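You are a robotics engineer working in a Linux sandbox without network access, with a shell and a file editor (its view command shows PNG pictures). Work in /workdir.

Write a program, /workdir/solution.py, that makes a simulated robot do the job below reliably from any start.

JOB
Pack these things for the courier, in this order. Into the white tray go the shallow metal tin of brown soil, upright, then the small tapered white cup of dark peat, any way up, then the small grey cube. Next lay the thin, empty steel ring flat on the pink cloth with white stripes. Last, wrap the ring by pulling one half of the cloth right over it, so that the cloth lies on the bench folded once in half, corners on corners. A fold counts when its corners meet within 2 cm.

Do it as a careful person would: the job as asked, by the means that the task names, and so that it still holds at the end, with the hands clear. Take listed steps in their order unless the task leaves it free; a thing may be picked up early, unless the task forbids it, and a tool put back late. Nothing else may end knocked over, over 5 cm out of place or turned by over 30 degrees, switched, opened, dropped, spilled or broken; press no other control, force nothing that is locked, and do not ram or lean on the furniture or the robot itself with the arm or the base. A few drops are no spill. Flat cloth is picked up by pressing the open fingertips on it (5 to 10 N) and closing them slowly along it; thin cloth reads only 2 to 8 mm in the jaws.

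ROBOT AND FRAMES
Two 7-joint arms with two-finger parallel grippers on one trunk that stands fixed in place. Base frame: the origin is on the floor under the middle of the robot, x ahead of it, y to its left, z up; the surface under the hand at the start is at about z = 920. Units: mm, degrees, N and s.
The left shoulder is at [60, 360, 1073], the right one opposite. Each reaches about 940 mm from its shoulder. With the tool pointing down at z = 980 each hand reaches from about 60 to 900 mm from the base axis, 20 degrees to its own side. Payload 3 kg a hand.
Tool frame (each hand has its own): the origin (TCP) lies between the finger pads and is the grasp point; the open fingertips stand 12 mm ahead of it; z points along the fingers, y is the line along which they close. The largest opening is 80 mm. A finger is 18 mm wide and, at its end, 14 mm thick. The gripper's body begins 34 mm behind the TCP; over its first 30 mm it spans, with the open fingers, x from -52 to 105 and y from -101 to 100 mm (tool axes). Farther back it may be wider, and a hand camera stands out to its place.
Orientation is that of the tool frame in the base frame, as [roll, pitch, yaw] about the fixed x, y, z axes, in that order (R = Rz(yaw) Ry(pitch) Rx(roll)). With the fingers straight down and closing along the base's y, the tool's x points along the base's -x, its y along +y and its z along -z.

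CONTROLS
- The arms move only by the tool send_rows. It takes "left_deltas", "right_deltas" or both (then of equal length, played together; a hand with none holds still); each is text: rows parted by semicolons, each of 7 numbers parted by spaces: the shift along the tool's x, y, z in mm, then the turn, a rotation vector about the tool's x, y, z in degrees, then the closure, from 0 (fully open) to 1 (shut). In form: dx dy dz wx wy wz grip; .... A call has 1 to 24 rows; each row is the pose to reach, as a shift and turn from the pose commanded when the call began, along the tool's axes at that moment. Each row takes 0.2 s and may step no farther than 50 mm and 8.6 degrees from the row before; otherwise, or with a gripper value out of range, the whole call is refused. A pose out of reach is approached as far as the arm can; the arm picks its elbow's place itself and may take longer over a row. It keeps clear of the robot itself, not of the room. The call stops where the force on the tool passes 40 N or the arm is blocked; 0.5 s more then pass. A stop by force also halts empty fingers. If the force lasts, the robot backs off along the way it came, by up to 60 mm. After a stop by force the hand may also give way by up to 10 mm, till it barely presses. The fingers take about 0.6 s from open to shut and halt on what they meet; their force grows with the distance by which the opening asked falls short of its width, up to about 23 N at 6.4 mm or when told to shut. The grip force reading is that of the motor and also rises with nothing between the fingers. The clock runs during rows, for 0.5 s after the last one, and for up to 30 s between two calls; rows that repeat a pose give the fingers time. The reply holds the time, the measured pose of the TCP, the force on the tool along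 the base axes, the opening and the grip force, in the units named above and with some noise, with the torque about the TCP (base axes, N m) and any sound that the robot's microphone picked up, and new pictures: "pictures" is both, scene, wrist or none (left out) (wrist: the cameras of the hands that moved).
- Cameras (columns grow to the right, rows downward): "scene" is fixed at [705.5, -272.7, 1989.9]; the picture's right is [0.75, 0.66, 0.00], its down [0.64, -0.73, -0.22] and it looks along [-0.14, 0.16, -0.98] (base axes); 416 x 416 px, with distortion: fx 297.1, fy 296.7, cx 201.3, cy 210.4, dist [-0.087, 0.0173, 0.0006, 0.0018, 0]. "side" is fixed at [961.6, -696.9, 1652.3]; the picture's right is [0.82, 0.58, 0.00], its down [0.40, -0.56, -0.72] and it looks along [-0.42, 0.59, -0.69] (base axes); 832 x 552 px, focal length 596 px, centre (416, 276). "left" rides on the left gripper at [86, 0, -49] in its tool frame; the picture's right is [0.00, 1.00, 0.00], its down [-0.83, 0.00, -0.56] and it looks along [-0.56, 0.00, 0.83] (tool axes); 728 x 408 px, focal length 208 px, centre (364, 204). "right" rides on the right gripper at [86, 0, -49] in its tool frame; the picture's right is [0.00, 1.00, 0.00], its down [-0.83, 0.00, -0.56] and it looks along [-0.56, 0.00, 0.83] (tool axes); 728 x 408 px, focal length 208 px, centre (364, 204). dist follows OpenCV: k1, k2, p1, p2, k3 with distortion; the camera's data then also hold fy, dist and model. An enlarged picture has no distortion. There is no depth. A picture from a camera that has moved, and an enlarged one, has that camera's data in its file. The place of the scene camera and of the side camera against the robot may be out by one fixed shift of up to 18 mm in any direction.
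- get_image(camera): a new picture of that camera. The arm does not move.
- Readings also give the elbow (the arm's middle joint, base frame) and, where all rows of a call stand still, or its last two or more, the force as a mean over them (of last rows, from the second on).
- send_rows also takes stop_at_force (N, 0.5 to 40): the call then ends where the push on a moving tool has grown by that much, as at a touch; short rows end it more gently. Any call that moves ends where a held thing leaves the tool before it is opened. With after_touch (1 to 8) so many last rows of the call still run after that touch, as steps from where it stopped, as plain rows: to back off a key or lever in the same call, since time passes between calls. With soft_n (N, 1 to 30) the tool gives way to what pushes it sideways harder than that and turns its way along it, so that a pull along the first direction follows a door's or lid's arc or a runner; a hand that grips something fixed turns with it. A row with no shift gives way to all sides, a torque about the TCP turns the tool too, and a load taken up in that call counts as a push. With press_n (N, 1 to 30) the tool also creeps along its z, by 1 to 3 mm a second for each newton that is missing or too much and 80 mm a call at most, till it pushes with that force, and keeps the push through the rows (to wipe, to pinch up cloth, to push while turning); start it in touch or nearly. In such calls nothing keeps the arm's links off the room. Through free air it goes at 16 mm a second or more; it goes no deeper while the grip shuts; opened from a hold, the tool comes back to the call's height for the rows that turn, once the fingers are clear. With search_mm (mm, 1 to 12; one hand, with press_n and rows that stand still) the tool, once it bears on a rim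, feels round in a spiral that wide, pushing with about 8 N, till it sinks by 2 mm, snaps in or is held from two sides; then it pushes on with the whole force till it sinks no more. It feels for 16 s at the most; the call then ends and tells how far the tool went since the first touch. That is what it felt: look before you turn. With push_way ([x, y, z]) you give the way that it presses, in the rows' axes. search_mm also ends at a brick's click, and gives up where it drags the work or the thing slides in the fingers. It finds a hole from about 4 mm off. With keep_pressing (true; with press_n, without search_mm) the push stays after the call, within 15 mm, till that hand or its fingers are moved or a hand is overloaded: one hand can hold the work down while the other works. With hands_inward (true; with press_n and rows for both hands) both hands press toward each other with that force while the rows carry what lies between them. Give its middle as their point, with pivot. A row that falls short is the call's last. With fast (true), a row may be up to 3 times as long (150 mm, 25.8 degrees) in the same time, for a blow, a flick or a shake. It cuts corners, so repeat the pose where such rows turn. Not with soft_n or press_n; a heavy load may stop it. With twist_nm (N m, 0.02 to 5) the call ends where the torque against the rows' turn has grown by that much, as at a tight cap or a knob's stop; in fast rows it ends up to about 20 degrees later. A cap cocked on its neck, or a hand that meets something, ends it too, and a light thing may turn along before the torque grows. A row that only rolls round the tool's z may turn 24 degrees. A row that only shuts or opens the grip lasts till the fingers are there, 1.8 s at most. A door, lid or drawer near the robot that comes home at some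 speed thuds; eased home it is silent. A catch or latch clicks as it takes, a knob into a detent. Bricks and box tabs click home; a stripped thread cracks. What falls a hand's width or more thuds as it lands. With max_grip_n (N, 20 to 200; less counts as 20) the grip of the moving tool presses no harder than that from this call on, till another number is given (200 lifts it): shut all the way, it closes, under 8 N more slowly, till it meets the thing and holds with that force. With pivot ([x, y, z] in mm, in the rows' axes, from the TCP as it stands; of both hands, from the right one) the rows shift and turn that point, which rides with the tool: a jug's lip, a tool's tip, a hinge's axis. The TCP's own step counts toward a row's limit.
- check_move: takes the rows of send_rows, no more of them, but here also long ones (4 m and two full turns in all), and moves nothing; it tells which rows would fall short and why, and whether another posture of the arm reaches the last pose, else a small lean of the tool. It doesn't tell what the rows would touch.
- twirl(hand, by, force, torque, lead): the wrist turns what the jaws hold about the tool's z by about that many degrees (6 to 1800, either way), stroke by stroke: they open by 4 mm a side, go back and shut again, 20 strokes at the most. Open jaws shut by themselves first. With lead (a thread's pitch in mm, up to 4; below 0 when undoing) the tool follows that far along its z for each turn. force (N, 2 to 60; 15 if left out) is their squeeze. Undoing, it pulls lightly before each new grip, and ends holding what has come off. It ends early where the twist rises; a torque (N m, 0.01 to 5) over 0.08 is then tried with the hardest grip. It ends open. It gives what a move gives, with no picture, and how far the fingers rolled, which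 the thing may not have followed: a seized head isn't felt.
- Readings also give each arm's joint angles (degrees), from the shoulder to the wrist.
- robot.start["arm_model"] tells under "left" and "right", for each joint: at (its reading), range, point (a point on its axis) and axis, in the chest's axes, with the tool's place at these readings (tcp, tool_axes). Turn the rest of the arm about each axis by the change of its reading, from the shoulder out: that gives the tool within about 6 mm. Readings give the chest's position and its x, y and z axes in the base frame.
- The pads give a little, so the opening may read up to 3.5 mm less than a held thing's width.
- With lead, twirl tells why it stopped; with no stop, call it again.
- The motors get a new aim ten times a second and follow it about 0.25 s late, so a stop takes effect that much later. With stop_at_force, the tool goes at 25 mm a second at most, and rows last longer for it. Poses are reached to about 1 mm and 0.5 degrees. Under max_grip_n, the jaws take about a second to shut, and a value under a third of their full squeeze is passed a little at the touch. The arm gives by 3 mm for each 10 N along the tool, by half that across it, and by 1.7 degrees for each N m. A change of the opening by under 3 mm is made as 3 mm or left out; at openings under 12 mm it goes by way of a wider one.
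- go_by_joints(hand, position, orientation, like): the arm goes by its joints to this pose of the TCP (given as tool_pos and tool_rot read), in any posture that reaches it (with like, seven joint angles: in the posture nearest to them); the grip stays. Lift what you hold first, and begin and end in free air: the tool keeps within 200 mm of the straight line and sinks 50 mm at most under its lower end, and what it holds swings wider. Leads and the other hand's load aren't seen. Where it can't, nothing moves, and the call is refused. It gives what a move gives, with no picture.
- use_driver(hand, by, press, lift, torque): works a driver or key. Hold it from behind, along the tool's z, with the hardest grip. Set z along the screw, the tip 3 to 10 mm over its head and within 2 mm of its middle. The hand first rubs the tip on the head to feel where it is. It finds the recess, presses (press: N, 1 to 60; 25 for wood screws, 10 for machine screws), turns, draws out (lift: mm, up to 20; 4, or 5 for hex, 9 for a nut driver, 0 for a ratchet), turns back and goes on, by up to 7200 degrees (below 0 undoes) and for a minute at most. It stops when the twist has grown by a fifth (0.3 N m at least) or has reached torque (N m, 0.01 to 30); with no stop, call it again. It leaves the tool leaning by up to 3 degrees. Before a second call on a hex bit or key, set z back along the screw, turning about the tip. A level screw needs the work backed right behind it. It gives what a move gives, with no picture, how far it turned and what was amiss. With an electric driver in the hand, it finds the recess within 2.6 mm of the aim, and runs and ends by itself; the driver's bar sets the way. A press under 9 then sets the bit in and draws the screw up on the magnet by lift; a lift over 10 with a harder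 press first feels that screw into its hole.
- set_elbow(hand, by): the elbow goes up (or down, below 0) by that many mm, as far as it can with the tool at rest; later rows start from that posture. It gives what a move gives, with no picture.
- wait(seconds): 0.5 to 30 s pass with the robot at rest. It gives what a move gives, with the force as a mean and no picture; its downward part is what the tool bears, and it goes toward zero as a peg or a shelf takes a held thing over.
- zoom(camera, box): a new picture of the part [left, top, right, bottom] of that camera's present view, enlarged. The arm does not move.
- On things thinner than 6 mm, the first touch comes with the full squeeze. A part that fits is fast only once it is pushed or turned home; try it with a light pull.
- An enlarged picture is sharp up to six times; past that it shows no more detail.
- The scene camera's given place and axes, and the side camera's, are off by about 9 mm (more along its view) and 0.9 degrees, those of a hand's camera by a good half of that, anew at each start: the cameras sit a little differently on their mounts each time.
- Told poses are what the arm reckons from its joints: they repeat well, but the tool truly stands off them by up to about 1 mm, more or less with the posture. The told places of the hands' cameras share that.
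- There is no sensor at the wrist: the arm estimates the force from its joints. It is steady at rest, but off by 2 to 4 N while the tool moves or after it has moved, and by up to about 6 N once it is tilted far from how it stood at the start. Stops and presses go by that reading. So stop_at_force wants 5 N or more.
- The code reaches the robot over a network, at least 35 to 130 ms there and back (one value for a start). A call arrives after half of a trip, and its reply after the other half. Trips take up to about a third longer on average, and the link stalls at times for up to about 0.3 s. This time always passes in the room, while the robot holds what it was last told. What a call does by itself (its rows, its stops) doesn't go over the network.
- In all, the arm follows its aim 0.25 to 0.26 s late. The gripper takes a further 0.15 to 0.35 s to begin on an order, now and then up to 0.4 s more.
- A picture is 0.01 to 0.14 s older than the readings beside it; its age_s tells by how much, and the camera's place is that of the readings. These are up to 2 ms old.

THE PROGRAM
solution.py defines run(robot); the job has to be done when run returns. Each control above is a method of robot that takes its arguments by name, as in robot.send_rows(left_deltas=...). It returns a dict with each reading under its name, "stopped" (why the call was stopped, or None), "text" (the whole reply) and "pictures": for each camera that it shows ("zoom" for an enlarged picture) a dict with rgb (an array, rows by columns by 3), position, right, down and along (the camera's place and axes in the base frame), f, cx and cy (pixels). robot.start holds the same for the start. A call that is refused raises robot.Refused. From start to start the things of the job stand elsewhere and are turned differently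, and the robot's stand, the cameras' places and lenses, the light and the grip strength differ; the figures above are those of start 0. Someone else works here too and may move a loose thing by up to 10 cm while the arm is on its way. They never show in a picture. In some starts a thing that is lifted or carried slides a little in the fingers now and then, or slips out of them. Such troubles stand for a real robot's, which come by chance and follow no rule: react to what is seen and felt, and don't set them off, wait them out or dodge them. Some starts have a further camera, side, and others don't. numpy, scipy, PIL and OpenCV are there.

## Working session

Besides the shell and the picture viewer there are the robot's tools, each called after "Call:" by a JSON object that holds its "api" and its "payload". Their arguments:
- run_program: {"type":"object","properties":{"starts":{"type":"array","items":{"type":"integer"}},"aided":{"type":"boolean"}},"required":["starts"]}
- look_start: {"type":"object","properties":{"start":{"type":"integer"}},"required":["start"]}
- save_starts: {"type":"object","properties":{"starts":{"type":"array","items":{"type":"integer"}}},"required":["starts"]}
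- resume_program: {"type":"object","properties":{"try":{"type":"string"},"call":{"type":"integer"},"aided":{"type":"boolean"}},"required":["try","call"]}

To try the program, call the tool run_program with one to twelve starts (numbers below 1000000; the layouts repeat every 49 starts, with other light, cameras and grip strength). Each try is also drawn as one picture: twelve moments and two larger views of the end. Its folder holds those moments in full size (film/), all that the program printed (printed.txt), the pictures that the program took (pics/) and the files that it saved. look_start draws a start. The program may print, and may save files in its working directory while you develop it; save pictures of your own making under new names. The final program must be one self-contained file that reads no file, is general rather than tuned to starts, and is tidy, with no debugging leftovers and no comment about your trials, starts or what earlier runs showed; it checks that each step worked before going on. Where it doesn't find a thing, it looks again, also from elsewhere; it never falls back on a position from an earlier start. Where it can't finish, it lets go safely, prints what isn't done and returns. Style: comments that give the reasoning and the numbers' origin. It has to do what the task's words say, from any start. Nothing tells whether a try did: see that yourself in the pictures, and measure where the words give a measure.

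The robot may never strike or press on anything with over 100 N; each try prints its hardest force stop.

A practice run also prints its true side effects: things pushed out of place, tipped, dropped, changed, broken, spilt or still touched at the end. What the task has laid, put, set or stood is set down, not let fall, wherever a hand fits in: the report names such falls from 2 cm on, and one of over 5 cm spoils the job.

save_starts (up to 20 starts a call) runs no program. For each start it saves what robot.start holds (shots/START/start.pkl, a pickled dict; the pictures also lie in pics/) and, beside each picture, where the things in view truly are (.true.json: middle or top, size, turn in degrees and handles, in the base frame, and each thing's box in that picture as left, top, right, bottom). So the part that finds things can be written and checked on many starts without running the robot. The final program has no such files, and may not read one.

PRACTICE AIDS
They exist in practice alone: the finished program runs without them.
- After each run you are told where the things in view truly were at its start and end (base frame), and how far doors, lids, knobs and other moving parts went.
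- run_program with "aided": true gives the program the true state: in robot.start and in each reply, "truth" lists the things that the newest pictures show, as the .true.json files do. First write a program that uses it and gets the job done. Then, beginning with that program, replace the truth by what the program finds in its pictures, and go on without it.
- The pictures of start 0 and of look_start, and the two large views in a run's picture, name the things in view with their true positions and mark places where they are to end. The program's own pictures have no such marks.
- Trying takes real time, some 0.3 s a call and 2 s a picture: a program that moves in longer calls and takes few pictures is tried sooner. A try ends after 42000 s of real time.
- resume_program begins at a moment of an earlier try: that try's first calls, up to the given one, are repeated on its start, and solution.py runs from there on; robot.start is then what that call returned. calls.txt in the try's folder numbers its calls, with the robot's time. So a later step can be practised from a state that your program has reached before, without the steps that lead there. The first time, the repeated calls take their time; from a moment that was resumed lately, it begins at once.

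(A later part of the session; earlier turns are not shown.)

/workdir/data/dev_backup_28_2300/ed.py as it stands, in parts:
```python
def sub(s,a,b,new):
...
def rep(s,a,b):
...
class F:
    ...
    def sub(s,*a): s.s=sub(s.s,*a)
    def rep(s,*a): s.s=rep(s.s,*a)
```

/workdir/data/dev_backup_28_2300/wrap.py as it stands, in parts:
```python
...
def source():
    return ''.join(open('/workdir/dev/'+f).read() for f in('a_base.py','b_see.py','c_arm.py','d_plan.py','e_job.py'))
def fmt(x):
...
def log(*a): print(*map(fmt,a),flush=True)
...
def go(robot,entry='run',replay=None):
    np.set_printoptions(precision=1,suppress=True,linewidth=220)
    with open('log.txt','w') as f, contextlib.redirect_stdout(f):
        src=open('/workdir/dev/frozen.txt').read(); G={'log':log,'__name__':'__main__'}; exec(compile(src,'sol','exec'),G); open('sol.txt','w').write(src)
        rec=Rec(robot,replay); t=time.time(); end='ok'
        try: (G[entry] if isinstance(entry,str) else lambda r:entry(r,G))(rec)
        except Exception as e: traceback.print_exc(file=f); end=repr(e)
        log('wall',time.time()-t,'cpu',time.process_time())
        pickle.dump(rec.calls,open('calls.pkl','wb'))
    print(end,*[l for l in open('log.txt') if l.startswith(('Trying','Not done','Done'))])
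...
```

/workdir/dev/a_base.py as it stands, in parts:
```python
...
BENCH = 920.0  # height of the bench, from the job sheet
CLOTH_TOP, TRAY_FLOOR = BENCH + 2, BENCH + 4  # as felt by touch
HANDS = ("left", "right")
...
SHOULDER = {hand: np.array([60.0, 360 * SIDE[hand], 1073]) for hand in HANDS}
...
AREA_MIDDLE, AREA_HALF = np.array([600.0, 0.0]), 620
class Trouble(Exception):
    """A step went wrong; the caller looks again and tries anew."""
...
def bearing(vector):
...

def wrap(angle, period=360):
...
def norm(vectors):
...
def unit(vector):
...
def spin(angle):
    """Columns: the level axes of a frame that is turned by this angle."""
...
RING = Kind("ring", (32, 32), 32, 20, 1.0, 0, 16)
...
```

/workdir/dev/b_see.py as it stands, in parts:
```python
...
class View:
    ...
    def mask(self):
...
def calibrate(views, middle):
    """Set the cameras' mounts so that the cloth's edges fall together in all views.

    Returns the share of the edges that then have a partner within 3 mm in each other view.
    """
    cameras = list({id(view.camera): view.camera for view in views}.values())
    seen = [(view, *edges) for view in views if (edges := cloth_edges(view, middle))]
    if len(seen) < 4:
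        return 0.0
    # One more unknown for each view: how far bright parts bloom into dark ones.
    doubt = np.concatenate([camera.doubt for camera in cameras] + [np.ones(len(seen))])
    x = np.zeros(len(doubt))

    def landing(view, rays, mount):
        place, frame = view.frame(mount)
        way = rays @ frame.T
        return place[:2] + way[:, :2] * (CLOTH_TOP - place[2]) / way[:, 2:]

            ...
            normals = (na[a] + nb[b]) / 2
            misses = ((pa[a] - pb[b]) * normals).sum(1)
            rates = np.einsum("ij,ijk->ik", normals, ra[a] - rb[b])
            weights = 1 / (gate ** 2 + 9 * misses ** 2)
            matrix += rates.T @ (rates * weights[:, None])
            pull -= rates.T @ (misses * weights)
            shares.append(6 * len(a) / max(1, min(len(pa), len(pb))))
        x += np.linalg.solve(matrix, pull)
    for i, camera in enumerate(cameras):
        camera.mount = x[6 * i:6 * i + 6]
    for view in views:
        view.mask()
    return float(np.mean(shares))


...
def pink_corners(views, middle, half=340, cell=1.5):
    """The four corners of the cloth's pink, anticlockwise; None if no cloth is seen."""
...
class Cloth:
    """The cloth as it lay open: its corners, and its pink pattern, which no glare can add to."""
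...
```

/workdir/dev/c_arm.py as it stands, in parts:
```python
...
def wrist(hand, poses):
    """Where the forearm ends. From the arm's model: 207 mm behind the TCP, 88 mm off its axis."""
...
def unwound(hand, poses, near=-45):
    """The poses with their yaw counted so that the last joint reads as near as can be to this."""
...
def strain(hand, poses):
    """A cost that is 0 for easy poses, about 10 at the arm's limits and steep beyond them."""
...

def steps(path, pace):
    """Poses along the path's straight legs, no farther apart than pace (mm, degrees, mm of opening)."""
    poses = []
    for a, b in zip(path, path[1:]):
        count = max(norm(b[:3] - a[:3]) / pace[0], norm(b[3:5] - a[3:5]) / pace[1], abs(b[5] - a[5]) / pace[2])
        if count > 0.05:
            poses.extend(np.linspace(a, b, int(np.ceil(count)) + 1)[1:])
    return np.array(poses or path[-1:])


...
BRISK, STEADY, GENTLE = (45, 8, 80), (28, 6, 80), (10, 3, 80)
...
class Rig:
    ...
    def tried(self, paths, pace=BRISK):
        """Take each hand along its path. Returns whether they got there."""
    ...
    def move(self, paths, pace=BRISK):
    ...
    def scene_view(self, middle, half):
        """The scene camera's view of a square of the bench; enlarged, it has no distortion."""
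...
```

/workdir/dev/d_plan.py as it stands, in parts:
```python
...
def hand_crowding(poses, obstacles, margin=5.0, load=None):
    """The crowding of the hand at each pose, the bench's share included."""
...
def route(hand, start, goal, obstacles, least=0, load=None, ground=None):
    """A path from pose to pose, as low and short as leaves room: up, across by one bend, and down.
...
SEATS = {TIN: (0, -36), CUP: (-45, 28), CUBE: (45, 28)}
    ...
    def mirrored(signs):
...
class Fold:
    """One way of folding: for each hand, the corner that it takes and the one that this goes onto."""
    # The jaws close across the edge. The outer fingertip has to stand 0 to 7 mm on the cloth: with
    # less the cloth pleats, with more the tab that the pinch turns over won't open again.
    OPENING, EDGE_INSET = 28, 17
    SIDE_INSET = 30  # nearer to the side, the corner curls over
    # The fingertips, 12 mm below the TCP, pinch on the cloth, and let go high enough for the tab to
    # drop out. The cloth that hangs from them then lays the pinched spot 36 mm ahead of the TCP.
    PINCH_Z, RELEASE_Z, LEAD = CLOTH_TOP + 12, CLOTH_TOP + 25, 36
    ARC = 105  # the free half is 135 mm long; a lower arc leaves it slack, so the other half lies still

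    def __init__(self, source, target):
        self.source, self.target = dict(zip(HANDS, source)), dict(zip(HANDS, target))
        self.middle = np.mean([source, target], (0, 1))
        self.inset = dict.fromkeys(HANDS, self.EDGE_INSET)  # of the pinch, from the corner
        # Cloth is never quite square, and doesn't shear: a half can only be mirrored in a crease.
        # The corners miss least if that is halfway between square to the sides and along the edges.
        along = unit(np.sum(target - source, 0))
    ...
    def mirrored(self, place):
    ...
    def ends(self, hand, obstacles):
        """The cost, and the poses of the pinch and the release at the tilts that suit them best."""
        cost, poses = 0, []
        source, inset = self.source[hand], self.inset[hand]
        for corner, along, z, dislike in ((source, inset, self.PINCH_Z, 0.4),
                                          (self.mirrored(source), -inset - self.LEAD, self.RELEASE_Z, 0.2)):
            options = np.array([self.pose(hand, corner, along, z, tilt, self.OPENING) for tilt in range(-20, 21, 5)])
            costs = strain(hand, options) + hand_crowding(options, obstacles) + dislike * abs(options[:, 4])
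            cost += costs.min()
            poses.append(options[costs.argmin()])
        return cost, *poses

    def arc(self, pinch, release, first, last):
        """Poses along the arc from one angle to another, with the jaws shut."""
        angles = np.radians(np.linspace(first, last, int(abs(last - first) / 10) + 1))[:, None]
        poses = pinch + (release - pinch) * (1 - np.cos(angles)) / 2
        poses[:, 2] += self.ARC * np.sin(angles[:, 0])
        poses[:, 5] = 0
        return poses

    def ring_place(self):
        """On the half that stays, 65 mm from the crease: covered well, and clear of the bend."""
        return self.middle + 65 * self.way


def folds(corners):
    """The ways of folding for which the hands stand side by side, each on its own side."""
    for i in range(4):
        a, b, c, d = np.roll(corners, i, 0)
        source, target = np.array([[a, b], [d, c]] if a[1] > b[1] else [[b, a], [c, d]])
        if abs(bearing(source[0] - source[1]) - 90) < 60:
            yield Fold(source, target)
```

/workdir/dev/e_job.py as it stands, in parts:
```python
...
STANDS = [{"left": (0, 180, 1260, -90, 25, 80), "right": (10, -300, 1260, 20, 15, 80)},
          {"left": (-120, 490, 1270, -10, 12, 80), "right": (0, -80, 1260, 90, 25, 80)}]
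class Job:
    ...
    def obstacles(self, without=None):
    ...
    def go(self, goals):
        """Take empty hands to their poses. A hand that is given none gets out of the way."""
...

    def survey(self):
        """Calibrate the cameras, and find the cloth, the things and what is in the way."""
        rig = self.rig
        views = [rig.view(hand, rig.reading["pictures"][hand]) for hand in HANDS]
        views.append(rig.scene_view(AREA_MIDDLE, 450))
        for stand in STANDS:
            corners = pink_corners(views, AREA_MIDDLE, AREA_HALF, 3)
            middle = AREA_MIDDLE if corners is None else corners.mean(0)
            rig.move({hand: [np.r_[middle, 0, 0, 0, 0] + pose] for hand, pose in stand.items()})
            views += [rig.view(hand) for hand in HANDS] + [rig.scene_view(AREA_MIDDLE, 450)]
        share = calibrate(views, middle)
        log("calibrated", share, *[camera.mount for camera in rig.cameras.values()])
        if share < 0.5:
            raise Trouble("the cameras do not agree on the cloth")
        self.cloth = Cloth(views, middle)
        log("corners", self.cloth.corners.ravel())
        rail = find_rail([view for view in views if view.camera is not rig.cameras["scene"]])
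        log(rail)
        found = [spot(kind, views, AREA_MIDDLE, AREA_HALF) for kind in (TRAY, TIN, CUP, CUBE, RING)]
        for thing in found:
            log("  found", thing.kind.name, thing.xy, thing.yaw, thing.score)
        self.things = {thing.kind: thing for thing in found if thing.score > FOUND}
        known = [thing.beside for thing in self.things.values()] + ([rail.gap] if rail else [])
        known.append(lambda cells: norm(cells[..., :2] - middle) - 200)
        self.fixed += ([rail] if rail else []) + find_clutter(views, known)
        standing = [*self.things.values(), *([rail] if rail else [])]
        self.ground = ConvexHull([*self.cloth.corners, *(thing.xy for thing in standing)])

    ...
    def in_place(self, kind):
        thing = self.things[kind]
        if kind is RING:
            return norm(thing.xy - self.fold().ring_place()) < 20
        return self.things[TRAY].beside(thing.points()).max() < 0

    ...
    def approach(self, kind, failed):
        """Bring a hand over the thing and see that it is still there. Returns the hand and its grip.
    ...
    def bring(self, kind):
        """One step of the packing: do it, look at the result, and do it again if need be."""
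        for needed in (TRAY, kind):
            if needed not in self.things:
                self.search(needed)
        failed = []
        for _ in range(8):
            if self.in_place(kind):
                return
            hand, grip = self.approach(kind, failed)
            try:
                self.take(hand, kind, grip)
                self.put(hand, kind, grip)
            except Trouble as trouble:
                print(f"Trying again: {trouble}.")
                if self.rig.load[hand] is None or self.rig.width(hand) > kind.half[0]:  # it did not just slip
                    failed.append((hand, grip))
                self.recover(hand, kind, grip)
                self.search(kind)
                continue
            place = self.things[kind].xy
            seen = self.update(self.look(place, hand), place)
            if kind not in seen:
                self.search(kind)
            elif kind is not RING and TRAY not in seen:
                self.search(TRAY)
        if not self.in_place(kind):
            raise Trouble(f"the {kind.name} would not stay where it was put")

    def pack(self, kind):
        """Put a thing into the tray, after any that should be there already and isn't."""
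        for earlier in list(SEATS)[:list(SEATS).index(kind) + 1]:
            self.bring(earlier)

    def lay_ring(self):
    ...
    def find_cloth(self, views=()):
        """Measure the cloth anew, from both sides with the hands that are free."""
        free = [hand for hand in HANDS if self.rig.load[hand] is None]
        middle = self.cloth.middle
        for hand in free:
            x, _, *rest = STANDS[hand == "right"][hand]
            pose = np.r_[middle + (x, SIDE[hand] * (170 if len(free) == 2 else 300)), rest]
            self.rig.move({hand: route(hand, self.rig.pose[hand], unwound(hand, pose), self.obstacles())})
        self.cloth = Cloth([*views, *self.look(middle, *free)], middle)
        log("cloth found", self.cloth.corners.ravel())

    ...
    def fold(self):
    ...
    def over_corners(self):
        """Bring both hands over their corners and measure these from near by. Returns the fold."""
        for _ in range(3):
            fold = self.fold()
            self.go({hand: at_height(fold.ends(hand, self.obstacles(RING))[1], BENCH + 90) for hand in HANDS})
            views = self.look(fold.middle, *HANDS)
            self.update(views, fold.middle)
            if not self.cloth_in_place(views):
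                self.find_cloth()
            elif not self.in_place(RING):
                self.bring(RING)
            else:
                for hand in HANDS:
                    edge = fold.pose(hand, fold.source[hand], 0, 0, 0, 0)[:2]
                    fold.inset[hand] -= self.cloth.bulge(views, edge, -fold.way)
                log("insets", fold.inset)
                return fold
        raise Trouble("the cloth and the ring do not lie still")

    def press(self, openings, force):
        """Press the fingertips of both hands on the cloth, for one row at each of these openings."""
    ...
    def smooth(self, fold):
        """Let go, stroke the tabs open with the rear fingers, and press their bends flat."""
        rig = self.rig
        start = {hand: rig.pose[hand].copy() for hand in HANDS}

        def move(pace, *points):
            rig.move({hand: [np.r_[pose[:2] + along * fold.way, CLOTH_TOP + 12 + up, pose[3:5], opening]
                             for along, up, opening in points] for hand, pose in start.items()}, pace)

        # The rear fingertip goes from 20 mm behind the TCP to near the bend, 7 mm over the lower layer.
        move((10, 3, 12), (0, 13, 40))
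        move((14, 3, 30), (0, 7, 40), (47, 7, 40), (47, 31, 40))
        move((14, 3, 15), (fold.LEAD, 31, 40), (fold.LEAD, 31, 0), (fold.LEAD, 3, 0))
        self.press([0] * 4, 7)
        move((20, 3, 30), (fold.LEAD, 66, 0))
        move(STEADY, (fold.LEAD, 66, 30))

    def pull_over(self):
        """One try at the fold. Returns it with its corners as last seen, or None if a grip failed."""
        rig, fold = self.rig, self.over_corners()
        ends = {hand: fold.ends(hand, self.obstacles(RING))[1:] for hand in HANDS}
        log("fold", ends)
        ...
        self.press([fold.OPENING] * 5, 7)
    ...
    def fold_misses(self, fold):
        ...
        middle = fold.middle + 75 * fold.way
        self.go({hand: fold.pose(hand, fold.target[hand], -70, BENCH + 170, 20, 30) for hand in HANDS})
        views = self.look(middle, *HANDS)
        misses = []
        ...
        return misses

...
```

View /workdir/start0/pics/000_side.png

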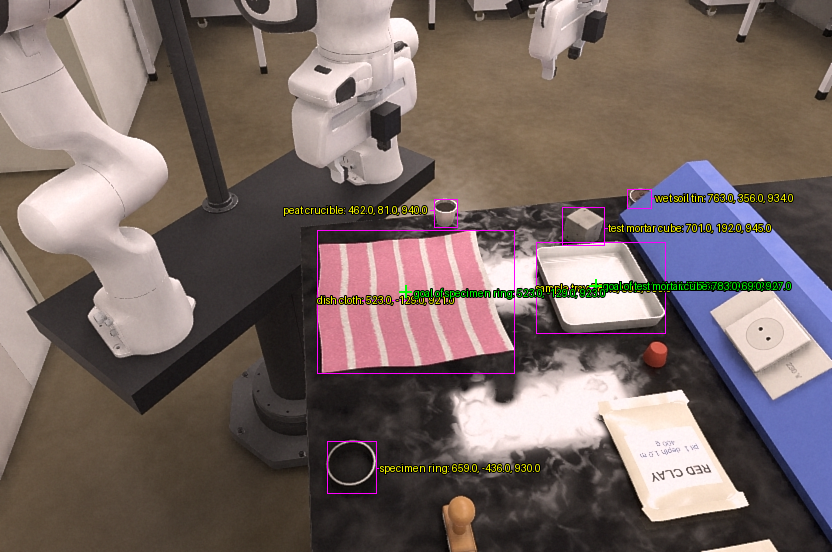

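```bash
cd /workdir/dev; mv fold_results.txt fold_results_019.txt; cat > /tmp/e1.py <<'EOF'
import sys; sys.path.insert(0,'/workdir/dev')
from ed import F
with F('b_see.py') as f:
    f.rep('''    Returns the share of the edges that then have a partner within 3 mm in each other view.
''','''    Returns whether they do: over half of them (as a rule 80 %) have a partner within 3 mm.
''')
    f.rep('''        return 0.0
    # One more''','''        return False
    # One more''')
    f.rep('''    for i, camera in enumerate(cameras):
        camera.mount = x[6 * i:6 * i + 6]
    for view in views:
        view.mask()
    return float(np.mean(shares))
''','''    log("calibrated", np.mean(shares), x)
    if np.mean(shares) < 0.5:
        return False
    for i, camera in enumerate(cameras):
        camera.mount = x[6 * i:6 * i + 6]
    for view in views:
        view.mask()
    return True
''')
with F('c_arm.py') as f:
    f.rep('''def steps(path, pace):''','''def drawn_in(hand, pose):
    """The pose, drawn toward the shoulder till the arm has 70 mm of reach to spare."""
    pose = unwound(hand, pose)
    while norm(wrist(hand, pose) - SHOULDER[hand]) > 650:
        pose[:2] -= 10 * unit(pose[:2] - SHOULDER[hand][:2])
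    return pose


def steps(path, pace):''')
with F('d_plan.py') as f:
    f.rep('''    # drop out. The cloth that hangs from them then lays the pinched spot 36 mm ahead of the TCP.
    PINCH_Z, RELEASE_Z, LEAD = CLOTH_TOP + 12, CLOTH_TOP + 25, 36
''','''    # drop out. The cloth that hangs from them then lays the pinched spot 23 mm ahead of the TCP.
    PINCH_Z, RELEASE_Z, LEAD = CLOTH_TOP + 12, CLOTH_TOP + 25, 23
    # The jaws then open to 40 mm and go on by this much, so that the rear finger strokes the tab flat.
    STROKE, STROKE_OPENING = 47, 40
''')
    f.sub('''        cost, poses = 0, []
        source, inset''','''    def arc(''','''        def best(corner, along, z, dislike, stroke):
            poses, strokes = (
                np.array([self.pose(hand, corner, *place, tilt, opening) for tilt in range(-20, 21, 5)])
                for *place, opening in ((along, z, self.OPENING), (along + stroke, self.PINCH_Z, self.STROKE_OPENING)))
            costs = dislike * abs(poses[:, 4]) + np.max(
                [strain(hand, part) + hand_crowding(part, obstacles) for part in (poses, strokes)], 0)
            return costs.min(), poses[costs.argmin()]

        source, inset = self.source[hand], self.inset[hand]
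        cost, pinch = best(source, inset, self.PINCH_Z, 0.4, 0)
        more, release = best(self.mirrored(source), -inset - self.LEAD, self.RELEASE_Z, 0.2, self.STROKE)
        return cost + more, pinch, release

''')
    f.sub('''    def ring_place(self):''','''def folds(''','''    def ring_place(self):
        """On the half that stays, with its side 10 mm from the crease.

        There the cloth rises for the bend anyway. Nearer to the edge, the ring pulls the corners in.
        """
        return self.middle + (RING.half[0] + 10) * self.way


''')
with F('e_job.py') as f:
    f.sub('''    def survey(self):''','''        self.cloth = Cloth(views, middle)''','''    def look_round(self):
        """Look at the cloth from all sides till the cameras agree on it. Returns the views and its middle."""
        rig = self.rig
        views = [rig.view(hand, rig.reading["pictures"][hand]) for hand in HANDS]
        views.append(rig.scene_view(AREA_MIDDLE, 450))
        for _ in range(3):
            for stand in STANDS:
                corners = pink_corners(views, AREA_MIDDLE, AREA_HALF, 3)
                middle = AREA_MIDDLE if corners is None else corners.mean(0)
                rig.tried({hand: [drawn_in(hand, np.r_[middle, 0, 0, 0, 0] + pose)] for hand, pose in stand.items()})
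                views += [rig.view(hand) for hand in HANDS] + [rig.scene_view(AREA_MIDDLE, 450)]
            if calibrate(views, middle):
                return views, middle
            views = views[-3:]  # the cloth may have been moved between two looks
        raise Trouble("the cameras do not agree on the cloth")

    def survey(self):
        """Calibrate the cameras, and find the cloth, the things and what is in the way."""
        rig = self.rig
        views, middle = self.look_round()
''')
    f.rep('''            return norm(thing.xy - self.fold().ring_place()) < 20
''','''            fold = self.fold()
            along, across = (thing.xy - fold.ring_place()) @ spin(bearing(fold.way))
            return -7 < along < 12 and abs(across) < 25  # off the crease, but not much farther than planned
''')
    f.rep('''            hand, grip = self.approach(kind, failed)
            try:
''','''            hand, grip = self.approach(kind, failed)
            if self.in_place(kind):  # so the look from near by says
                return
            try:
''')
    f.rep('''        """Put a thing into the tray, after any that should be there already and isn't."""
        for earlier in list(SEATS)[:list(SEATS).index(kind) + 1]:
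            self.bring(earlier)
''','''        """Put a thing into the tray. Before and after, see to any that should be there and isn't."""
        for due in 2 * list(SEATS)[:list(SEATS).index(kind) + 1]:
            self.bring(due)
''')
    f.rep('''            self.rig.move({hand: route(hand, self.rig.pose[hand], unwound(hand, pose), self.obstacles())})
''','''            self.rig.tried({hand: route(hand, self.rig.pose[hand], drawn_in(hand, pose), self.obstacles())})
''')
    f.sub('''        # The rear fingertip goes from''','''    def pull_over(''','''        # The rear fingertip goes from 20 mm behind the TCP onto the bend, 6 mm over the lower layer.
        wide = fold.STROKE_OPENING
        move((10, 3, 12), (0, 13, wide))
        if VARIANT == 0:
            move((14, 3, 30), (0, 6, wide), (fold.STROKE, 6, wide))
            self.press([wide] * 4, 7)
            move((20, 3, 30), (fold.STROKE, 66, wide))
        elif VARIANT == 1:
            move((14, 3, 30), (0, 6, wide), (57, 5, 20))
            self.press([20] * 4, 7)
            move((20, 3, 30), (57, 66, 20))
        else:
            move((14, 3, 30), (0, 6, wide), (47, 6, wide), (47, 31, wide))
            move((14, 3, 15), (fold.LEAD, 31, 40), (fold.LEAD, 31, 0), (fold.LEAD, 3, 0))
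            self.press([0] * 4, 7)
            move((20, 3, 30), (fold.LEAD, 66, 0))
            move(STEADY, (fold.LEAD, 66, 30))

''')
    f.rep('''        self.go({hand: fold.pose(hand, fold.target[hand], -70, BENCH + 170, 20, 30) for hand in HANDS})
''','''        # The hands go back along their arc, which is known to be clear, to halfway down the sides.
        rig = self.rig
        rig.tried({hand: [fold.pose(hand, fold.target[hand], -70, BENCH + 160, *rig.pose[hand][4:])] for hand in HANDS})
''')
EOF
python /tmp/e1.py
python - <<'EOF'
s=open('/workdir/dev/wrap.py').read()
s=s.replace("G={'log':log,'__name__':'__main__'}; exec(compile(src","G={'log':log,'__name__':'__main__','VARIANT':int(__import__('os').getcwd().split('start')[-1].split('/')[0])%3 if 'start' in __import__('os').getcwd() else 0}; log('VARIANT',G['VARIANT']); exec(compile(src")
open('/workdir/dev/wrap.py','w').write(s)
EOF
python wrap.py; time python t_plan.py | sed 's/.*FOLD/FOLD/' | cut -c1-60 | cat -n | awk '{$1=$1-1; print}' | paste - - 
```

```text
frozen
0 FOLD [123. 1. 185. 1.] way -136 [0. 0. 0. 0.] |r t0 o0 s	1 FOLD [0. 0.] way -1 [0. 0. 0. 0.] |l t20 o0 s683 g97/88
2 FOLD [ 0. -0.] way 179 [0. 0. 0. 0.] |r t20 o0 s687 g99/99	3 FOLD [0. 2.] way -1 [0. 0. 0. 0.] |r t0 o0 s582 g99/99
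4 FOLD [307. 1. 554. 1.] way -136 [0. 0. 0. 0.] |r t0 o0 s	5 FOLD [ 0. -0.] way 179 [0. 0. 0. 0.] |l t0 o0 s661 g32/99
6 FOLD [0. 0.] way -1 [0. 0. 0. 0.] |r t20 o0 s683 g99/99	7 FOLD [0. 0.] way -1 [0. 0. 0. 0.] |r t0 o0 s684 g99/99
8 FOLD [ 0. -0.] way 179 [0. 0. 0. 0.] |l t0 o0 s687 g93/99	9 FOLD [ 0. -0.] way 179 [0. 0. 0. 0.] |r t30 o0 s684 g99/99
10 FOLD [4. 0.] way 179 [0. 0. 0. 0.] |r t10 o0 s684 g99/73	11 FOLD [123. 1. 185. 0.] way -136 [0. 0. 0. 0.] |r t10 o0
12 FOLD [-0. 0. 2. -0.] way -136 [0. 0. 0. 0.] |r t0 o0 s404	13 FOLD [0. 0.] way -1 [0. 0. 0. 0.] |r t10 o0 s680 g99/99
14 FOLD [0. 0.] way 179 [0. 0. 0. 0.] |r t10 o0 s685 g99/99	15 FOLD [2. 4.] way -1 [0. 0. 0. 0.] |r t0 o0 s608 g99/99
16 FOLD [ 0. 47. 2. 2.] way 134 [0. 0. 0. 0.] |r t0 o0 s548 g	17 FOLD [0. 1.] way -1 [0. 0. 0. 0.] |r t0 o0 s683 g99/99
18 FOLD [0. 0.] way 179 [0. 0. 0. 0.] |r t0 o0 s688 g99/99	19 FOLD [1. 0.] way 179 [0. 0. 0. 0.] |r t20 o0 s680 g99/82
20 FOLD [0. 0.] way 179 [0. 0. 0. 0.] |r t30 o0 s680 g99/99	21 FOLD [3. 1.] way 179 [0. 0. 0. 0.] |r t20 o0 s679 g99/83
22 FOLD [ 0. -0.] way 179 [0. 0. 0. 0.] |r t0 o0 s648 g99/99	23 FOLD [ 0. -0.] way 179 [0. 0. 0. 0.] |r t40 o0 s689 g98/99
24 FOLD [18. 5.] way 179 [-5. 0. 0. 0.] |r t10 o0 s687 g99/	25 FOLD [0. 0.] way -1 [0. 0. 0. 0.] |r t0 o0 s595 g99/99
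26 FOLD [3. 0.] way 179 [0. 0. 0. 0.] |r t10 o0 s683 g99/99	27 FOLD [4. 1.] way 179 [0. 0. 0. 0.] |r t0 o0 s673 g26/84
28 FOLD [1. 1.] way -1 [0. 0. 0. 0.] |r t10 o0 s684 g99/69	29 FOLD [4. 1.] way 179 [0. 0. 0. 0.] |r t10 o0 s685 g99/99
30 FOLD [ 0. -0.] way 179 [0. 0. 0. 0.] |r t0 o0 s662 g99/99	31 FOLD [ 0. -0.] way 179 [0. 0. 0. 0.] |r t10 o0 s680 g99/99
32 FOLD [ 0. -0.] way 179 [0. 0. 0. 0.] |r t20 o0 s679 g99/99	33 FOLD [ 0. -0.] way 179 [0. 0. 0. 0.] |l t20 o0 s677 g34/99
34 FOLD [0. 1.] way -1 [0. 0. 0. 0.] |l t0 o0 s669 g36/78	35 FOLD [0. 6. 6. 6.] way 134 [0. 0. 0. 0.] |r t0 o0 s580 g99/9
36 FOLD [0. 0.] way 179 [0. 0. 0. 0.] |r t30 o0 s692 g99/99	37 FOLD [ 0. -0.] way 179 [0. 0. 0. 0.] |r t30 o0 s681 g99/99
38 FOLD [123. 23. 185. 2.] way -136 [0. 0. 0. 0.] |r t0 o0 s	39 FOLD [18. 5.] way 179 [-5. 0. 0. 0.] |r t20 o0 s685 g43/
real	1m57.193s
user	1m52.587s
sys	0m4.685s
```

```bash
cd /workdir; cat > solution.py <<'EOF'
import sys; sys.path.insert(0,'/workdir/dev')
import wrap
def run(robot):
    wrap.go(robot)
EOF
```

```text
(no output)
```

Call:
{"api": "run_program", "payload": {"starts": [27,4,11,58,21,73,35,87,64,101,137,72], "aided": true}}

```text
start 27: the program ran to its end; ended at 136 s after 105 calls; force stops 0; side effects: none; picture: runs/020_start27/film.png
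truly, at the start (base frame, mm): wet soil tin middle [442.0, 91.0, 934.0], turned -74.0 degrees; sample tray middle [580.0, 63.0, 935.0], turned -90.0 degrees; peat crucible middle [365.0, -13.0, 940.0], turned 75.0 degrees; test mortar cube middle [375.0, 398.0, 945.0], turned 72.0 degrees; specimen ring middle [726.0, 0.0, 930.0], turned -89.0 degrees; dish cloth middle [561.0, -221.0, 921.0], its own corners [[405.0, -63.0, 921.0], [403.0, -365.0, 921.0], [707.0, -374.0, 921.0], [709.0, -71.0, 921.0]], 100% lying open; island right side top [650.0, -150.0, 920.0], turned -90.0 degrees; rubber bung middle [740.0, 123.0, 934.0], turned -90.0 degrees; red clay sample bag middle [920.0, 80.0, 929.0]
truly, at the end (base frame, mm): wet soil tin middle [546.0, 49.0, 938.0], turned -90.0 degrees; sample tray middle [580.0, 63.0, 935.0], turned -90.0 degrees; peat crucible middle [612.0, 37.0, 944.0], turned 81.0 degrees; test mortar cube middle [601.0, 102.0, 949.0], turned 13.0 degrees; specimen ring middle [525.0, -219.0, 931.0], turned -89.0 degrees; dish cloth middle [495.0, -220.0, 924.0], its own corners [[418.0, -63.0, 921.0], [417.0, -366.0, 921.0], [418.0, -360.0, 929.0], [431.0, -69.0, 925.0]], 51% lying open; island right side top [650.0, -150.0, 920.0], turned -90.0 degrees; rubber bung middle [740.0, 123.0, 934.0], turned -90.0 degrees
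truly, parts that move: core cabinet left drawer slides from 0 (shut) to 360 (open) mm: 0 at the start, 0 to 0 on the way, 0 at the end; core cabinet right drawer slides from 0 (shut) to 360 (open) mm: 0 at the start, 0 to 0 on the way, 0 at the end
ok Done: finding the things.
 Done: the tin into the tray.
 Done: the cup into the tray.
 Done: the cube into the tray.
 Done: the ring onto the cloth.
 Done: the fold over the ring.

start 4: the program ran to its end; ended at 148 s after 100 calls; force stops 0; side effects: none; picture: runs/020_start4/film.png
truly, at the start (base frame, mm): wet soil tin middle [771.0, 296.0, 934.0], turned -168.0 degrees; sample tray middle [779.0, 22.0, 935.0], turned -137.0 degrees; peat crucible middle [655.0, -62.0, 940.0], turned 126.0 degrees; test mortar cube middle [653.0, 192.0, 945.0], turned -163.0 degrees; specimen ring middle [618.0, -486.0, 930.0], turned 2.0 degrees; dish cloth middle [523.0, -199.0, 921.0], its own corners [[525.0, 23.0, 921.0], [310.0, -190.0, 921.0], [519.0, -410.0, 921.0], [734.0, -198.0, 921.0]], 100% lying open; island right side top [636.0, -212.0, 920.0], turned -135.0 degrees
truly, at the end (base frame, mm): wet soil tin middle [751.0, 44.0, 938.0], turned -169.0 degrees; sample tray middle [779.0, 22.0, 935.0], turned -137.0 degrees; peat crucible middle [752.0, -26.0, 944.0], turned 140.0 degrees; test mortar cube middle [818.0, 29.0, 949.0], turned -13.0 degrees; specimen ring middle [501.0, -218.0, 931.0], turned 2.0 degrees; dish cloth middle [481.0, -241.0, 925.0], its own corners [[328.0, -178.0, 936.0], [319.0, -184.0, 921.0], [530.0, -402.0, 921.0], [529.0, -388.0, 928.0]], 53% lying open; island right side top [636.0, -212.0, 920.0], turned -135.0 degrees; rubber stamp middle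 [820.0, -495.0, 959.0], turned -45.0 degrees
truly, parts that move: core cabinet right drawer slides from 0 (shut) to 360 (open) mm: 0 at the start, 0 to 0 on the way, 0 at the end
ok Done: finding the things.
 Done: the tin into the tray.
 Done: the cup into the tray.
 Done: the cube into the tray.
 Done: the ring onto the cloth.
 Done: the fold over the ring.

start 11: the program ran to its end; ended at 189 s after 130 calls; force stops 0; side effects: none; picture: runs/020_start11/film.png
truly, at the start (base frame, mm): wet soil tin middle [756.0, 366.0, 934.0], turned 118.0 degrees; sample tray middle [817.0, 63.0, 935.0], turned 135.0 degrees; peat crucible middle [583.0, 92.0, 940.0], turned -159.0 degrees; test mortar cube middle [713.0, 268.0, 945.0], turned 0.0 degrees; specimen ring middle [836.0, -190.0, 930.0], turned -169.0 degrees; dish cloth middle [523.0, -129.0, 921.0], its own corners [[525.0, 93.0, 921.0], [310.0, -119.0, 921.0], [519.0, -340.0, 921.0], [734.0, -127.0, 921.0]], 100% lying open; island right side top [636.0, -141.0, 920.0], turned -135.0 degrees
truly, at the end (base frame, mm): wet soil tin middle [785.0, 48.0, 938.0], turned -123.0 degrees; sample tray middle [817.0, 63.0, 935.0], turned 135.0 degrees; peat crucible middle [823.0, 104.0, 944.0], turned 80.0 degrees; test mortar cube middle [855.0, 43.0, 949.0], turned -15.0 degrees; specimen ring middle [501.0, -146.0, 931.0], turned -166.0 degrees; dish cloth middle [481.0, -170.0, 925.0], its own corners [[324.0, -111.0, 925.0], [320.0, -110.0, 921.0], [528.0, -331.0, 921.0], [526.0, -318.0, 924.0]], 52% lying open; island right side top [636.0, -141.0, 920.0], turned -135.0 degrees; rubber stamp middle [820.0, -424.0, 959.0], turned -45.0 degrees
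ok Done: finding the things.
 Trying again: a move was cut short (stopped in row 7 (left hand): the held thing left the tool; the commanded pose is now the measured one).
 Done: the tin into the tray.
 Done: the cup into the tray.
 Done: the cube into the tray.
 Done: the ring onto the cloth.
 Done: the fold over the ring.

start 58: the program ran to its end; ended at 160 s after 115 calls; force stops 0; side effects: none; picture: runs/020_start58/film.png
truly, at the start (base frame, mm): wet soil tin middle [386.0, 245.0, 934.0], turned 63.0 degrees; sample tray middle [632.0, 190.0, 935.0], turned 171.0 degrees; peat crucible middle [381.0, 94.0, 940.0], turned -166.0 degrees; test mortar cube middle [486.0, 290.0, 945.0], turned -90.0 degrees; specimen ring middle [873.0, -73.0, 930.0], turned 34.0 degrees; dish cloth middle [561.0, -121.0, 921.0], its own corners [[405.0, 38.0, 921.0], [403.0, -265.0, 921.0], [707.0, -273.0, 921.0], [709.0, 29.0, 921.0]], 100% lying open; island right side top [650.0, -50.0, 920.0], turned -90.0 degrees; rubber bung middle [789.0, 240.0, 934.0], turned -90.0 degrees; rubber stamp middle [980.0, -120.0, 959.0], turned 0.0 degrees
truly, at the end (base frame, mm): wet soil tin middle [616.0, 157.0, 938.0], turned 108.0 degrees; sample tray middle [632.0, 190.0, 935.0], turned 171.0 degrees; peat crucible middle [602.0, 228.0, 944.0], turned 164.0 degrees; test mortar cube middle [677.0, 204.0, 949.0], turned -166.0 degrees; specimen ring middle [525.0, -117.0, 931.0], turned 33.0 degrees; dish cloth middle [494.0, -120.0, 925.0], its own corners [[417.0, 37.0, 921.0], [416.0, -266.0, 921.0], [419.0, -261.0, 934.0], [432.0, 30.0, 932.0]], 51% lying open; island right side top [650.0, -50.0, 920.0], turned -90.0 degrees; rubber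 bung middle [789.0, 240.0, 934.0], turned -90.0 degrees
truly, parts that move: core cabinet left drawer slides from 0 (shut) to 360 (open) mm: 0 at the start, 0 to 0 on the way, 0 at the end; core cabinet right drawer slides from 0 (shut) to 360 (open) mm: 0 at the start, 0 to 0 on the way, 0 at the end
ok Done: finding the things.
 Done: the tin into the tray.
 Done: the cup into the tray.
 Done: the cube into the tray.
 Done: the ring onto the cloth.
 Done: the fold over the ring.

start 21: the program ran to its end; ended at 163 s after 111 calls; force stops 0; side effects: none; picture: runs/020_start21/film.png
truly, at the start (base frame, mm): wet soil tin middle [377.0, 262.0, 934.0], turned -156.0 degrees; sample tray middle [539.0, 69.0, 935.0], turned 75.0 degrees; peat crucible middle [370.0, 46.0, 940.0], turned 150.0 degrees; test mortar cube middle [367.0, 371.0, 945.0], turned -29.0 degrees; specimen ring middle [844.0, -150.0, 930.0], turned -63.0 degrees; dish cloth middle [561.0, -221.0, 921.0], its own corners [[405.0, -63.0, 921.0], [403.0, -365.0, 921.0], [707.0, -374.0, 921.0], [709.0, -71.0, 921.0]], 100% lying open; island right side top [650.0, -150.0, 920.0], turned -90.0 degrees; rubber bung middle [766.0, 140.0, 934.0], turned -90.0 degrees; rubber stamp middle [980.0, -220.0, 959.0], turned 0.0 degrees
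truly, at the end (base frame, mm): wet soil tin middle [571.0, 48.0, 938.0], turned -22.0 degrees; sample tray middle [539.0, 69.0, 935.0], turned 75.0 degrees; peat crucible middle [511.0, 26.0, 944.0], turned 165.0 degrees; test mortar cube middle [530.0, 116.0, 949.0], turned -115.0 degrees; specimen ring middle [523.0, -217.0, 931.0], turned -55.0 degrees; dish cloth middle [493.0, -220.0, 925.0], its own corners [[417.0, -63.0, 921.0], [416.0, -367.0, 921.0], [415.0, -362.0, 928.0], [428.0, -68.0, 925.0]], 50% lying open; island right side top [650.0, -150.0, 920.0], turned -90.0 degrees; rubber bung middle [766.0, 140.0, 934.0], turned -90.0 degrees
truly, parts that move: core cabinet left drawer slides from 0 (shut) to 360 (open) mm: 0 at the start, 0 to 0 on the way, 0 at the end; core cabinet right drawer slides from 0 (shut) to 360 (open) mm: 0 at the start, 0 to 0 on the way, 0 at the end
ok Done: finding the things.
 Done: the tin into the tray.
 Done: the cup into the tray.
 Done: the cube into the tray.
 Done: the ring onto the cloth.
 Done: the fold over the ring.

start 73: the program ran to its end; ended at 130 s after 99 calls; force stops 0; side effects: none; picture: runs/020_start73/film.png
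truly, at the start (base frame, mm): wet soil tin middle [432.0, 154.0, 934.0], turned 10.0 degrees; sample tray middle [682.0, 141.0, 935.0], turned -168.0 degrees; peat crucible middle [516.0, 31.0, 940.0], turned -90.0 degrees; test mortar cube middle [519.0, 240.0, 945.0], turned -90.0 degrees; specimen ring middle [850.0, -196.0, 930.0], turned 24.0 degrees; dish cloth middle [611.0, -171.0, 921.0], its own corners [[455.0, -13.0, 921.0], [453.0, -315.0, 921.0], [757.0, -324.0, 921.0], [759.0, -21.0, 921.0]], 100% lying open; island right side top [700.0, -100.0, 920.0], turned -90.0 degrees; rubber bung middle [821.0, 190.0, 934.0], turned -90.0 degrees
truly, at the end (base frame, mm): wet soil tin middle [677.0, 106.0, 938.0], turned -49.0 degrees; sample tray middle [682.0, 141.0, 935.0], turned -168.0 degrees; peat crucible middle [649.0, 168.0, 944.0], turned -105.0 degrees; test mortar cube middle [727.0, 162.0, 949.0], turned 15.0 degrees; specimen ring middle [576.0, -168.0, 931.0], turned 23.0 degrees; dish cloth middle [543.0, -170.0, 925.0], its own corners [[467.0, -13.0, 921.0], [465.0, -316.0, 921.0], [466.0, -311.0, 930.0], [478.0, -20.0, 926.0]], 51% lying open; island right side top [700.0, -100.0, 920.0], turned -90.0 degrees; rubber bung middle [821.0, 190.0, 934.0], turned -90.0 degrees
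truly, parts that move: core cabinet left drawer slides from 0 (shut) to 360 (open) mm: 0 at the start, 0 to 0 on the way, 0 at the end; core cabinet right drawer slides from 0 (shut) to 360 (open) mm: 0 at the start, 0 to 0 on the way, 0 at the end
ok Done: finding the things.
 Done: the tin into the tray.
 Done: the cup into the tray.
 Done: the cube into the tray.
 Done: the ring onto the cloth.
 Done: the fold over the ring.

start 35: the program ran to its end; ended at 137 s after 101 calls; force stops 0; side effects: none; picture: runs/020_start35/film.png
truly, at the start (base frame, mm): wet soil tin middle [624.0, 248.0, 934.0], turned 125.0 degrees; sample tray middle [731.0, 112.0, 935.0], turned -143.0 degrees; peat crucible middle [561.0, 178.0, 940.0], turned 179.0 degrees; test mortar cube middle [724.0, 321.0, 945.0], turned 85.0 degrees; specimen ring middle [713.0, -243.0, 930.0], turned -10.0 degrees; dish cloth middle [523.0, -58.0, 921.0], its own corners [[525.0, 164.0, 921.0], [310.0, -48.0, 921.0], [519.0, -269.0, 921.0], [734.0, -56.0, 921.0]], 100% lying open; island right side top [636.0, -71.0, 920.0], turned -135.0 degrees; rubber stamp middle [820.0, -353.0, 959.0], turned -45.0 degrees
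truly, at the end (base frame, mm): wet soil tin middle [742.0, 78.0, 938.0], turned 65.0 degrees; sample tray middle [731.0, 112.0, 935.0], turned -143.0 degrees; peat crucible middle [687.0, 93.0, 944.0], turned 165.0 degrees; test mortar cube middle [763.0, 153.0, 949.0], turned 130.0 degrees; specimen ring middle [501.0, -27.0, 931.0], turned -10.0 degrees; dish cloth middle [477.0, -8.0, 925.0], its own corners [[537.0, 156.0, 921.0], [319.0, -55.0, 921.0], [325.0, -56.0, 933.0], [536.0, 145.0, 924.0]], 51% lying open; island right side top [636.0, -71.0, 920.0], turned -135.0 degrees; rubber bung middle [887.0, 52.0, 934.0], turned -135.0 degrees
truly, parts that move: core cabinet left drawer slides from 0 (shut) to 360 (open) mm: 0 at the start, 0 to 0 on the way, 0 at the end; core cabinet right drawer slides from 0 (shut) to 360 (open) mm: 0 at the start, 0 to 0 on the way, 0 at the end
ok Done: finding the things.
 Done: the tin into the tray.
 Done: the cup into the tray.
 Done: the cube into the tray.
 Done: the ring onto the cloth.
 Done: the fold over the ring.

start 87: the program ran to its end; ended at 143 s after 102 calls; force stops 0; side effects: none; picture: runs/020_start87/film.png
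truly, at the start (base frame, mm): wet soil tin middle [527.0, 152.0, 934.0], turned -54.0 degrees; sample tray middle [779.0, 41.0, 935.0], turned -135.0 degrees; peat crucible middle [684.0, 166.0, 940.0], turned 95.0 degrees; test mortar cube middle [668.0, 278.0, 945.0], turned 4.0 degrees; specimen ring middle [621.0, -339.0, 930.0], turned 99.0 degrees; dish cloth middle [523.0, -129.0, 921.0], its own corners [[525.0, 94.0, 921.0], [310.0, -119.0, 921.0], [519.0, -339.0, 921.0], [734.0, -127.0, 921.0]], 100% lying open; island right side top [636.0, -141.0, 920.0], turned -135.0 degrees; rubber stamp middle [820.0, -424.0, 959.0], turned -45.0 degrees
truly, at the end (base frame, mm): wet soil tin middle [746.0, 58.0, 938.0], turned -69.0 degrees; sample tray middle [779.0, 41.0, 935.0], turned -135.0 degrees; peat crucible middle [785.0, 2.0, 944.0], turned -69.0 degrees; test mortar cube middle [822.0, 68.0, 949.0], turned -146.0 degrees; specimen ring middle [501.0, -146.0, 931.0], turned 99.0 degrees; dish cloth middle [482.0, -170.0, 925.0], its own corners [[325.0, -112.0, 927.0], [319.0, -112.0, 921.0], [530.0, -330.0, 921.0], [529.0, -318.0, 924.0]], 52% lying open; island right side top [636.0, -141.0, 920.0], turned -135.0 degrees; rubber stamp middle [820.0, -424.0, 959.0], turned -45.0 degrees
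ok Done: finding the things.
 Done: the tin into the tray.
 Done: the cup into the tray.
 Done: the cube into the tray.
 Done: the ring onto the cloth.
 Done: the fold over the ring.

start 64: the program ran to its end; ended at 143 s after 108 calls; force stops 0; side effects: none; picture: runs/020_start64/film.png
truly, at the start (base frame, mm): wet soil tin middle [387.0, 73.0, 934.0], turned 179.0 degrees; sample tray middle [526.0, 215.0, 935.0], turned -167.0 degrees; peat crucible middle [267.0, 135.0, 940.0], turned 37.0 degrees; test mortar cube middle [277.0, 252.0, 945.0], turned -63.0 degrees; specimen ring middle [724.0, -166.0, 930.0], turned -118.0 degrees; dish cloth middle [461.0, -121.0, 921.0], its own corners [[305.0, 37.0, 921.0], [303.0, -265.0, 921.0], [607.0, -274.0, 921.0], [609.0, 29.0, 921.0]], 100% lying open; island right side top [550.0, -50.0, 920.0], turned -90.0 degrees; rubber bung middle [676.0, 240.0, 934.0], turned -90.0 degrees; rubber stamp middle [880.0, -120.0, 959.0], turned 0.0 degrees
truly, at the end (base frame, mm): wet soil tin middle [521.0, 178.0, 938.0], turned 118.0 degrees; sample tray middle [526.0, 215.0, 935.0], turned -167.0 degrees; peat crucible middle [492.0, 240.0, 944.0], turned 22.0 degrees; test mortar cube middle [570.0, 239.0, 949.0], turned 12.0 degrees; specimen ring middle [489.0, -118.0, 931.0], turned -119.0 degrees; dish cloth middle [521.0, -120.0, 924.0], its own corners [[597.0, 29.0, 931.0], [592.0, -260.0, 926.0], [594.0, -272.0, 921.0], [595.0, 30.0, 921.0]], 52% lying open; island right side top [550.0, -50.0, 920.0], turned -90.0 degrees; rubber bung middle [676.0, 240.0, 934.0], turned -90.0 degrees; red clay sample bag middle [820.0, 180.0, 929.0]; rubber stamp middle [880.0, -120.0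, 959.0], turned 0.0 degrees
truly, parts that move: core cabinet left drawer slides from 0 (shut) to 360 (open) mm: 0 at the start, 0 to 0 on the way, 0 at the end; core cabinet right drawer slides from 0 (shut) to 360 (open) mm: 0 at the start, 0 to 0 on the way, 0 at the end
ok Done: finding the things.
 Done: the tin into the tray.
 Done: the cup into the tray.
 Done: the cube into the tray.
 Done: the ring onto the cloth.
 Not done: the fold over the ring. Reason: the cloth's corners miss each other by 24 mm.

start 101: the program ran to its end; ended at 132 s after 104 calls; force stops 0; side effects: none; picture: runs/020_start101/film.png
truly, at the start (base frame, mm): wet soil tin middle [355.0, 73.0, 934.0], turned 78.0 degrees; sample tray middle [579.0, 181.0, 935.0], turned -177.0 degrees; peat crucible middle [333.0, 209.0, 940.0], turned 0.0 degrees; test mortar cube middle [488.0, 39.0, 945.0], turned -164.0 degrees; specimen ring middle [711.0, -220.0, 930.0], turned -103.0 degrees; dish cloth middle [511.0, -171.0, 921.0], its own corners [[355.0, -13.0, 921.0], [353.0, -315.0, 921.0], [657.0, -324.0, 921.0], [659.0, -21.0, 921.0]], 100% lying open; island right side top [600.0, -100.0, 920.0], turned -90.0 degrees; rubber bung middle [740.0, 190.0, 934.0], turned -90.0 degrees; rubber stamp middle [930.0, -170.0, 959.0], turned 0.0 degrees; red clay sample bag middle [870.0, 130.0, 929.0]
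truly, at the end (base frame, mm): wet soil tin middle [568.0, 148.0, 938.0], turned 48.0 degrees; sample tray middle [579.0, 181.0, 935.0], turned -177.0 degrees; peat crucible middle [542.0, 214.0, 944.0], turned 0.0 degrees; test mortar cube middle [620.0, 203.0, 949.0], turned 121.0 degrees; specimen ring middle [539.0, -174.0, 931.0], turned -102.0 degrees; dish cloth middle [571.0, -171.0, 925.0], its own corners [[650.0, -26.0, 924.0], [640.0, -314.0, 925.0], [646.0, -322.0, 921.0], [646.0, -19.0, 921.0]], 52% lying open; island right side top [600.0, -100.0, 920.0], turned -90.0 degrees; rubber bung middle [740.0, 190.0, 934.0], turned -90.0 degrees; red clay sample bag middle [870.0, 130.0, 929.0]; rubber stamp middle [930.0, -170.0, 959.0], turned 0.0 degrees
truly, parts that move: core cabinet left drawer slides from 0 (shut) to 360 (open) mm: 0 at the start, 0 to 0 on the way, 0 at the end; core cabinet right drawer slides from 0 (shut) to 360 (open) mm: 0 at the start, 0 to 0 on the way, 0 at the end
ok Done: finding the things.
 Done: the tin into the tray.
 Done: the cup into the tray.
 Done: the cube into the tray.
 Trying again: the ring slipped out of the fingers.
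 Done: the ring onto the cloth.
 Done: the fold over the ring.

start 137: the program ran to its end; ended at 144 s after 101 calls; force stops 0; side effects: none; picture: runs/020_start137/film.png
truly, at the start (base frame, mm): wet soil tin middle [469.0, 110.0, 934.0], turned -46.0 degrees; sample tray middle [656.0, 144.0, 935.0], turned 2.0 degrees; peat crucible middle [416.0, -156.0, 940.0], turned 75.0 degrees; test mortar cube middle [492.0, 202.0, 945.0], turned 3.0 degrees; specimen ring middle [826.0, -34.0, 930.0], turned 66.0 degrees; dish cloth middle [611.0, -171.0, 921.0], its own corners [[455.0, -13.0, 921.0], [453.0, -315.0, 921.0], [757.0, -324.0, 921.0], [759.0, -21.0, 921.0]], 100% lying open; island right side top [700.0, -100.0, 920.0], turned -90.0 degrees; rubber bung middle [817.0, 190.0, 934.0], turned -90.0 degrees
truly, at the end (base frame, mm): wet soil tin middle [645.0, 106.0, 938.0], turned -166.0 degrees; sample tray middle [656.0, 144.0, 935.0], turned 2.0 degrees; peat crucible middle [619.0, 174.0, 944.0], turned -180.0 degrees; test mortar cube middle [705.0, 157.0, 949.0], turned 2.0 degrees; specimen ring middle [573.0, -168.0, 931.0], turned 67.0 degrees; dish cloth middle [542.0, -169.0, 925.0], its own corners [[469.0, -12.0, 921.0], [465.0, -315.0, 921.0], [462.0, -310.0, 929.0], [478.0, -16.0, 925.0]], 50% lying open; island right side top [700.0, -100.0, 920.0], turned -90.0 degrees; rubber bung middle [817.0, 190.0, 934.0], turned -90.0 degrees
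truly, parts that move: core cabinet left drawer slides from 0 (shut) to 360 (open) mm: 0 at the start, 0 to 0 on the way, 0 at the end; core cabinet right drawer slides from 0 (shut) to 360 (open) mm: 0 at the start, 0 to 0 on the way, 0 at the end
ok Done: finding the things.
 Done: the tin into the tray.
 Done: the cup into the tray.
 Done: the cube into the tray.
 Done: the ring onto the cloth.
 Done: the fold over the ring.

start 72: the program ran to its end; ended at 90 s after 67 calls; force stops 0; side effects: none; picture: runs/020_start72/film.png
truly, at the start (base frame, mm): wet soil tin middle [418.0, 194.0, 934.0], turned -175.0 degrees; sample tray middle [612.0, 180.0, 935.0], turned -90.0 degrees; peat crucible middle [413.0, 81.0, 940.0], turned -48.0 degrees; test mortar cube middle [385.0, 302.0, 945.0], turned -71.0 degrees; specimen ring middle [875.0, -11.0, 930.0], turned -142.0 degrees; dish cloth middle [561.0, -121.0, 921.0], its own corners [[405.0, 37.0, 921.0], [403.0, -265.0, 921.0], [707.0, -274.0, 921.0], [709.0, 29.0, 921.0]], 100% lying open; island right side top [650.0, -50.0, 920.0], turned -90.0 degrees; rubber bung middle [772.0, 240.0, 934.0], turned -90.0 degrees; rubber stamp middle [980.0, -120.0, 959.0], turned 0.0 degrees
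truly, at the end (base frame, mm): wet soil tin middle [577.0, 168.0, 938.0], turned -145.0 degrees; sample tray middle [612.0, 180.0, 935.0], turned -90.0 degrees; peat crucible middle [644.0, 154.0, 944.0], turned -18.0 degrees; test mortar cube middle [623.0, 227.0, 949.0], turned -176.0 degrees; specimen ring middle [933.0, 4.0, 930.0], turned -142.0 degrees; dish cloth middle [561.0, -121.0, 921.0], its own corners [[405.0, 37.0, 921.0], [403.0, -265.0, 921.0], [707.0, -274.0, 921.0], [709.0, 29.0, 921.0]], 100% lying open; island right side top [650.0, -50.0, 920.0], turned -90.0 degrees; rubber stamp middle [980.0, -120.0, 959.0], turned 0.0 degrees; red clay sample bag middle [920.0, 180.0, 929.0]; rubber bung middle [772.0, 240.0, 934.0], turned -90.0 degrees; index card middle [1120.0, -160.0, 921.0], turned 0.0 degrees; silty sand sample bag middle [1140.0, 180.0, 929.0]
ok Done: finding the things.
 Done: the tin into the tray.
 Done: the cup into the tray.
 Done: the cube into the tray.
 Not done: the ring onto the cloth; the fold over the ring. Reason: no hand has the room and the reach for the ring.
```

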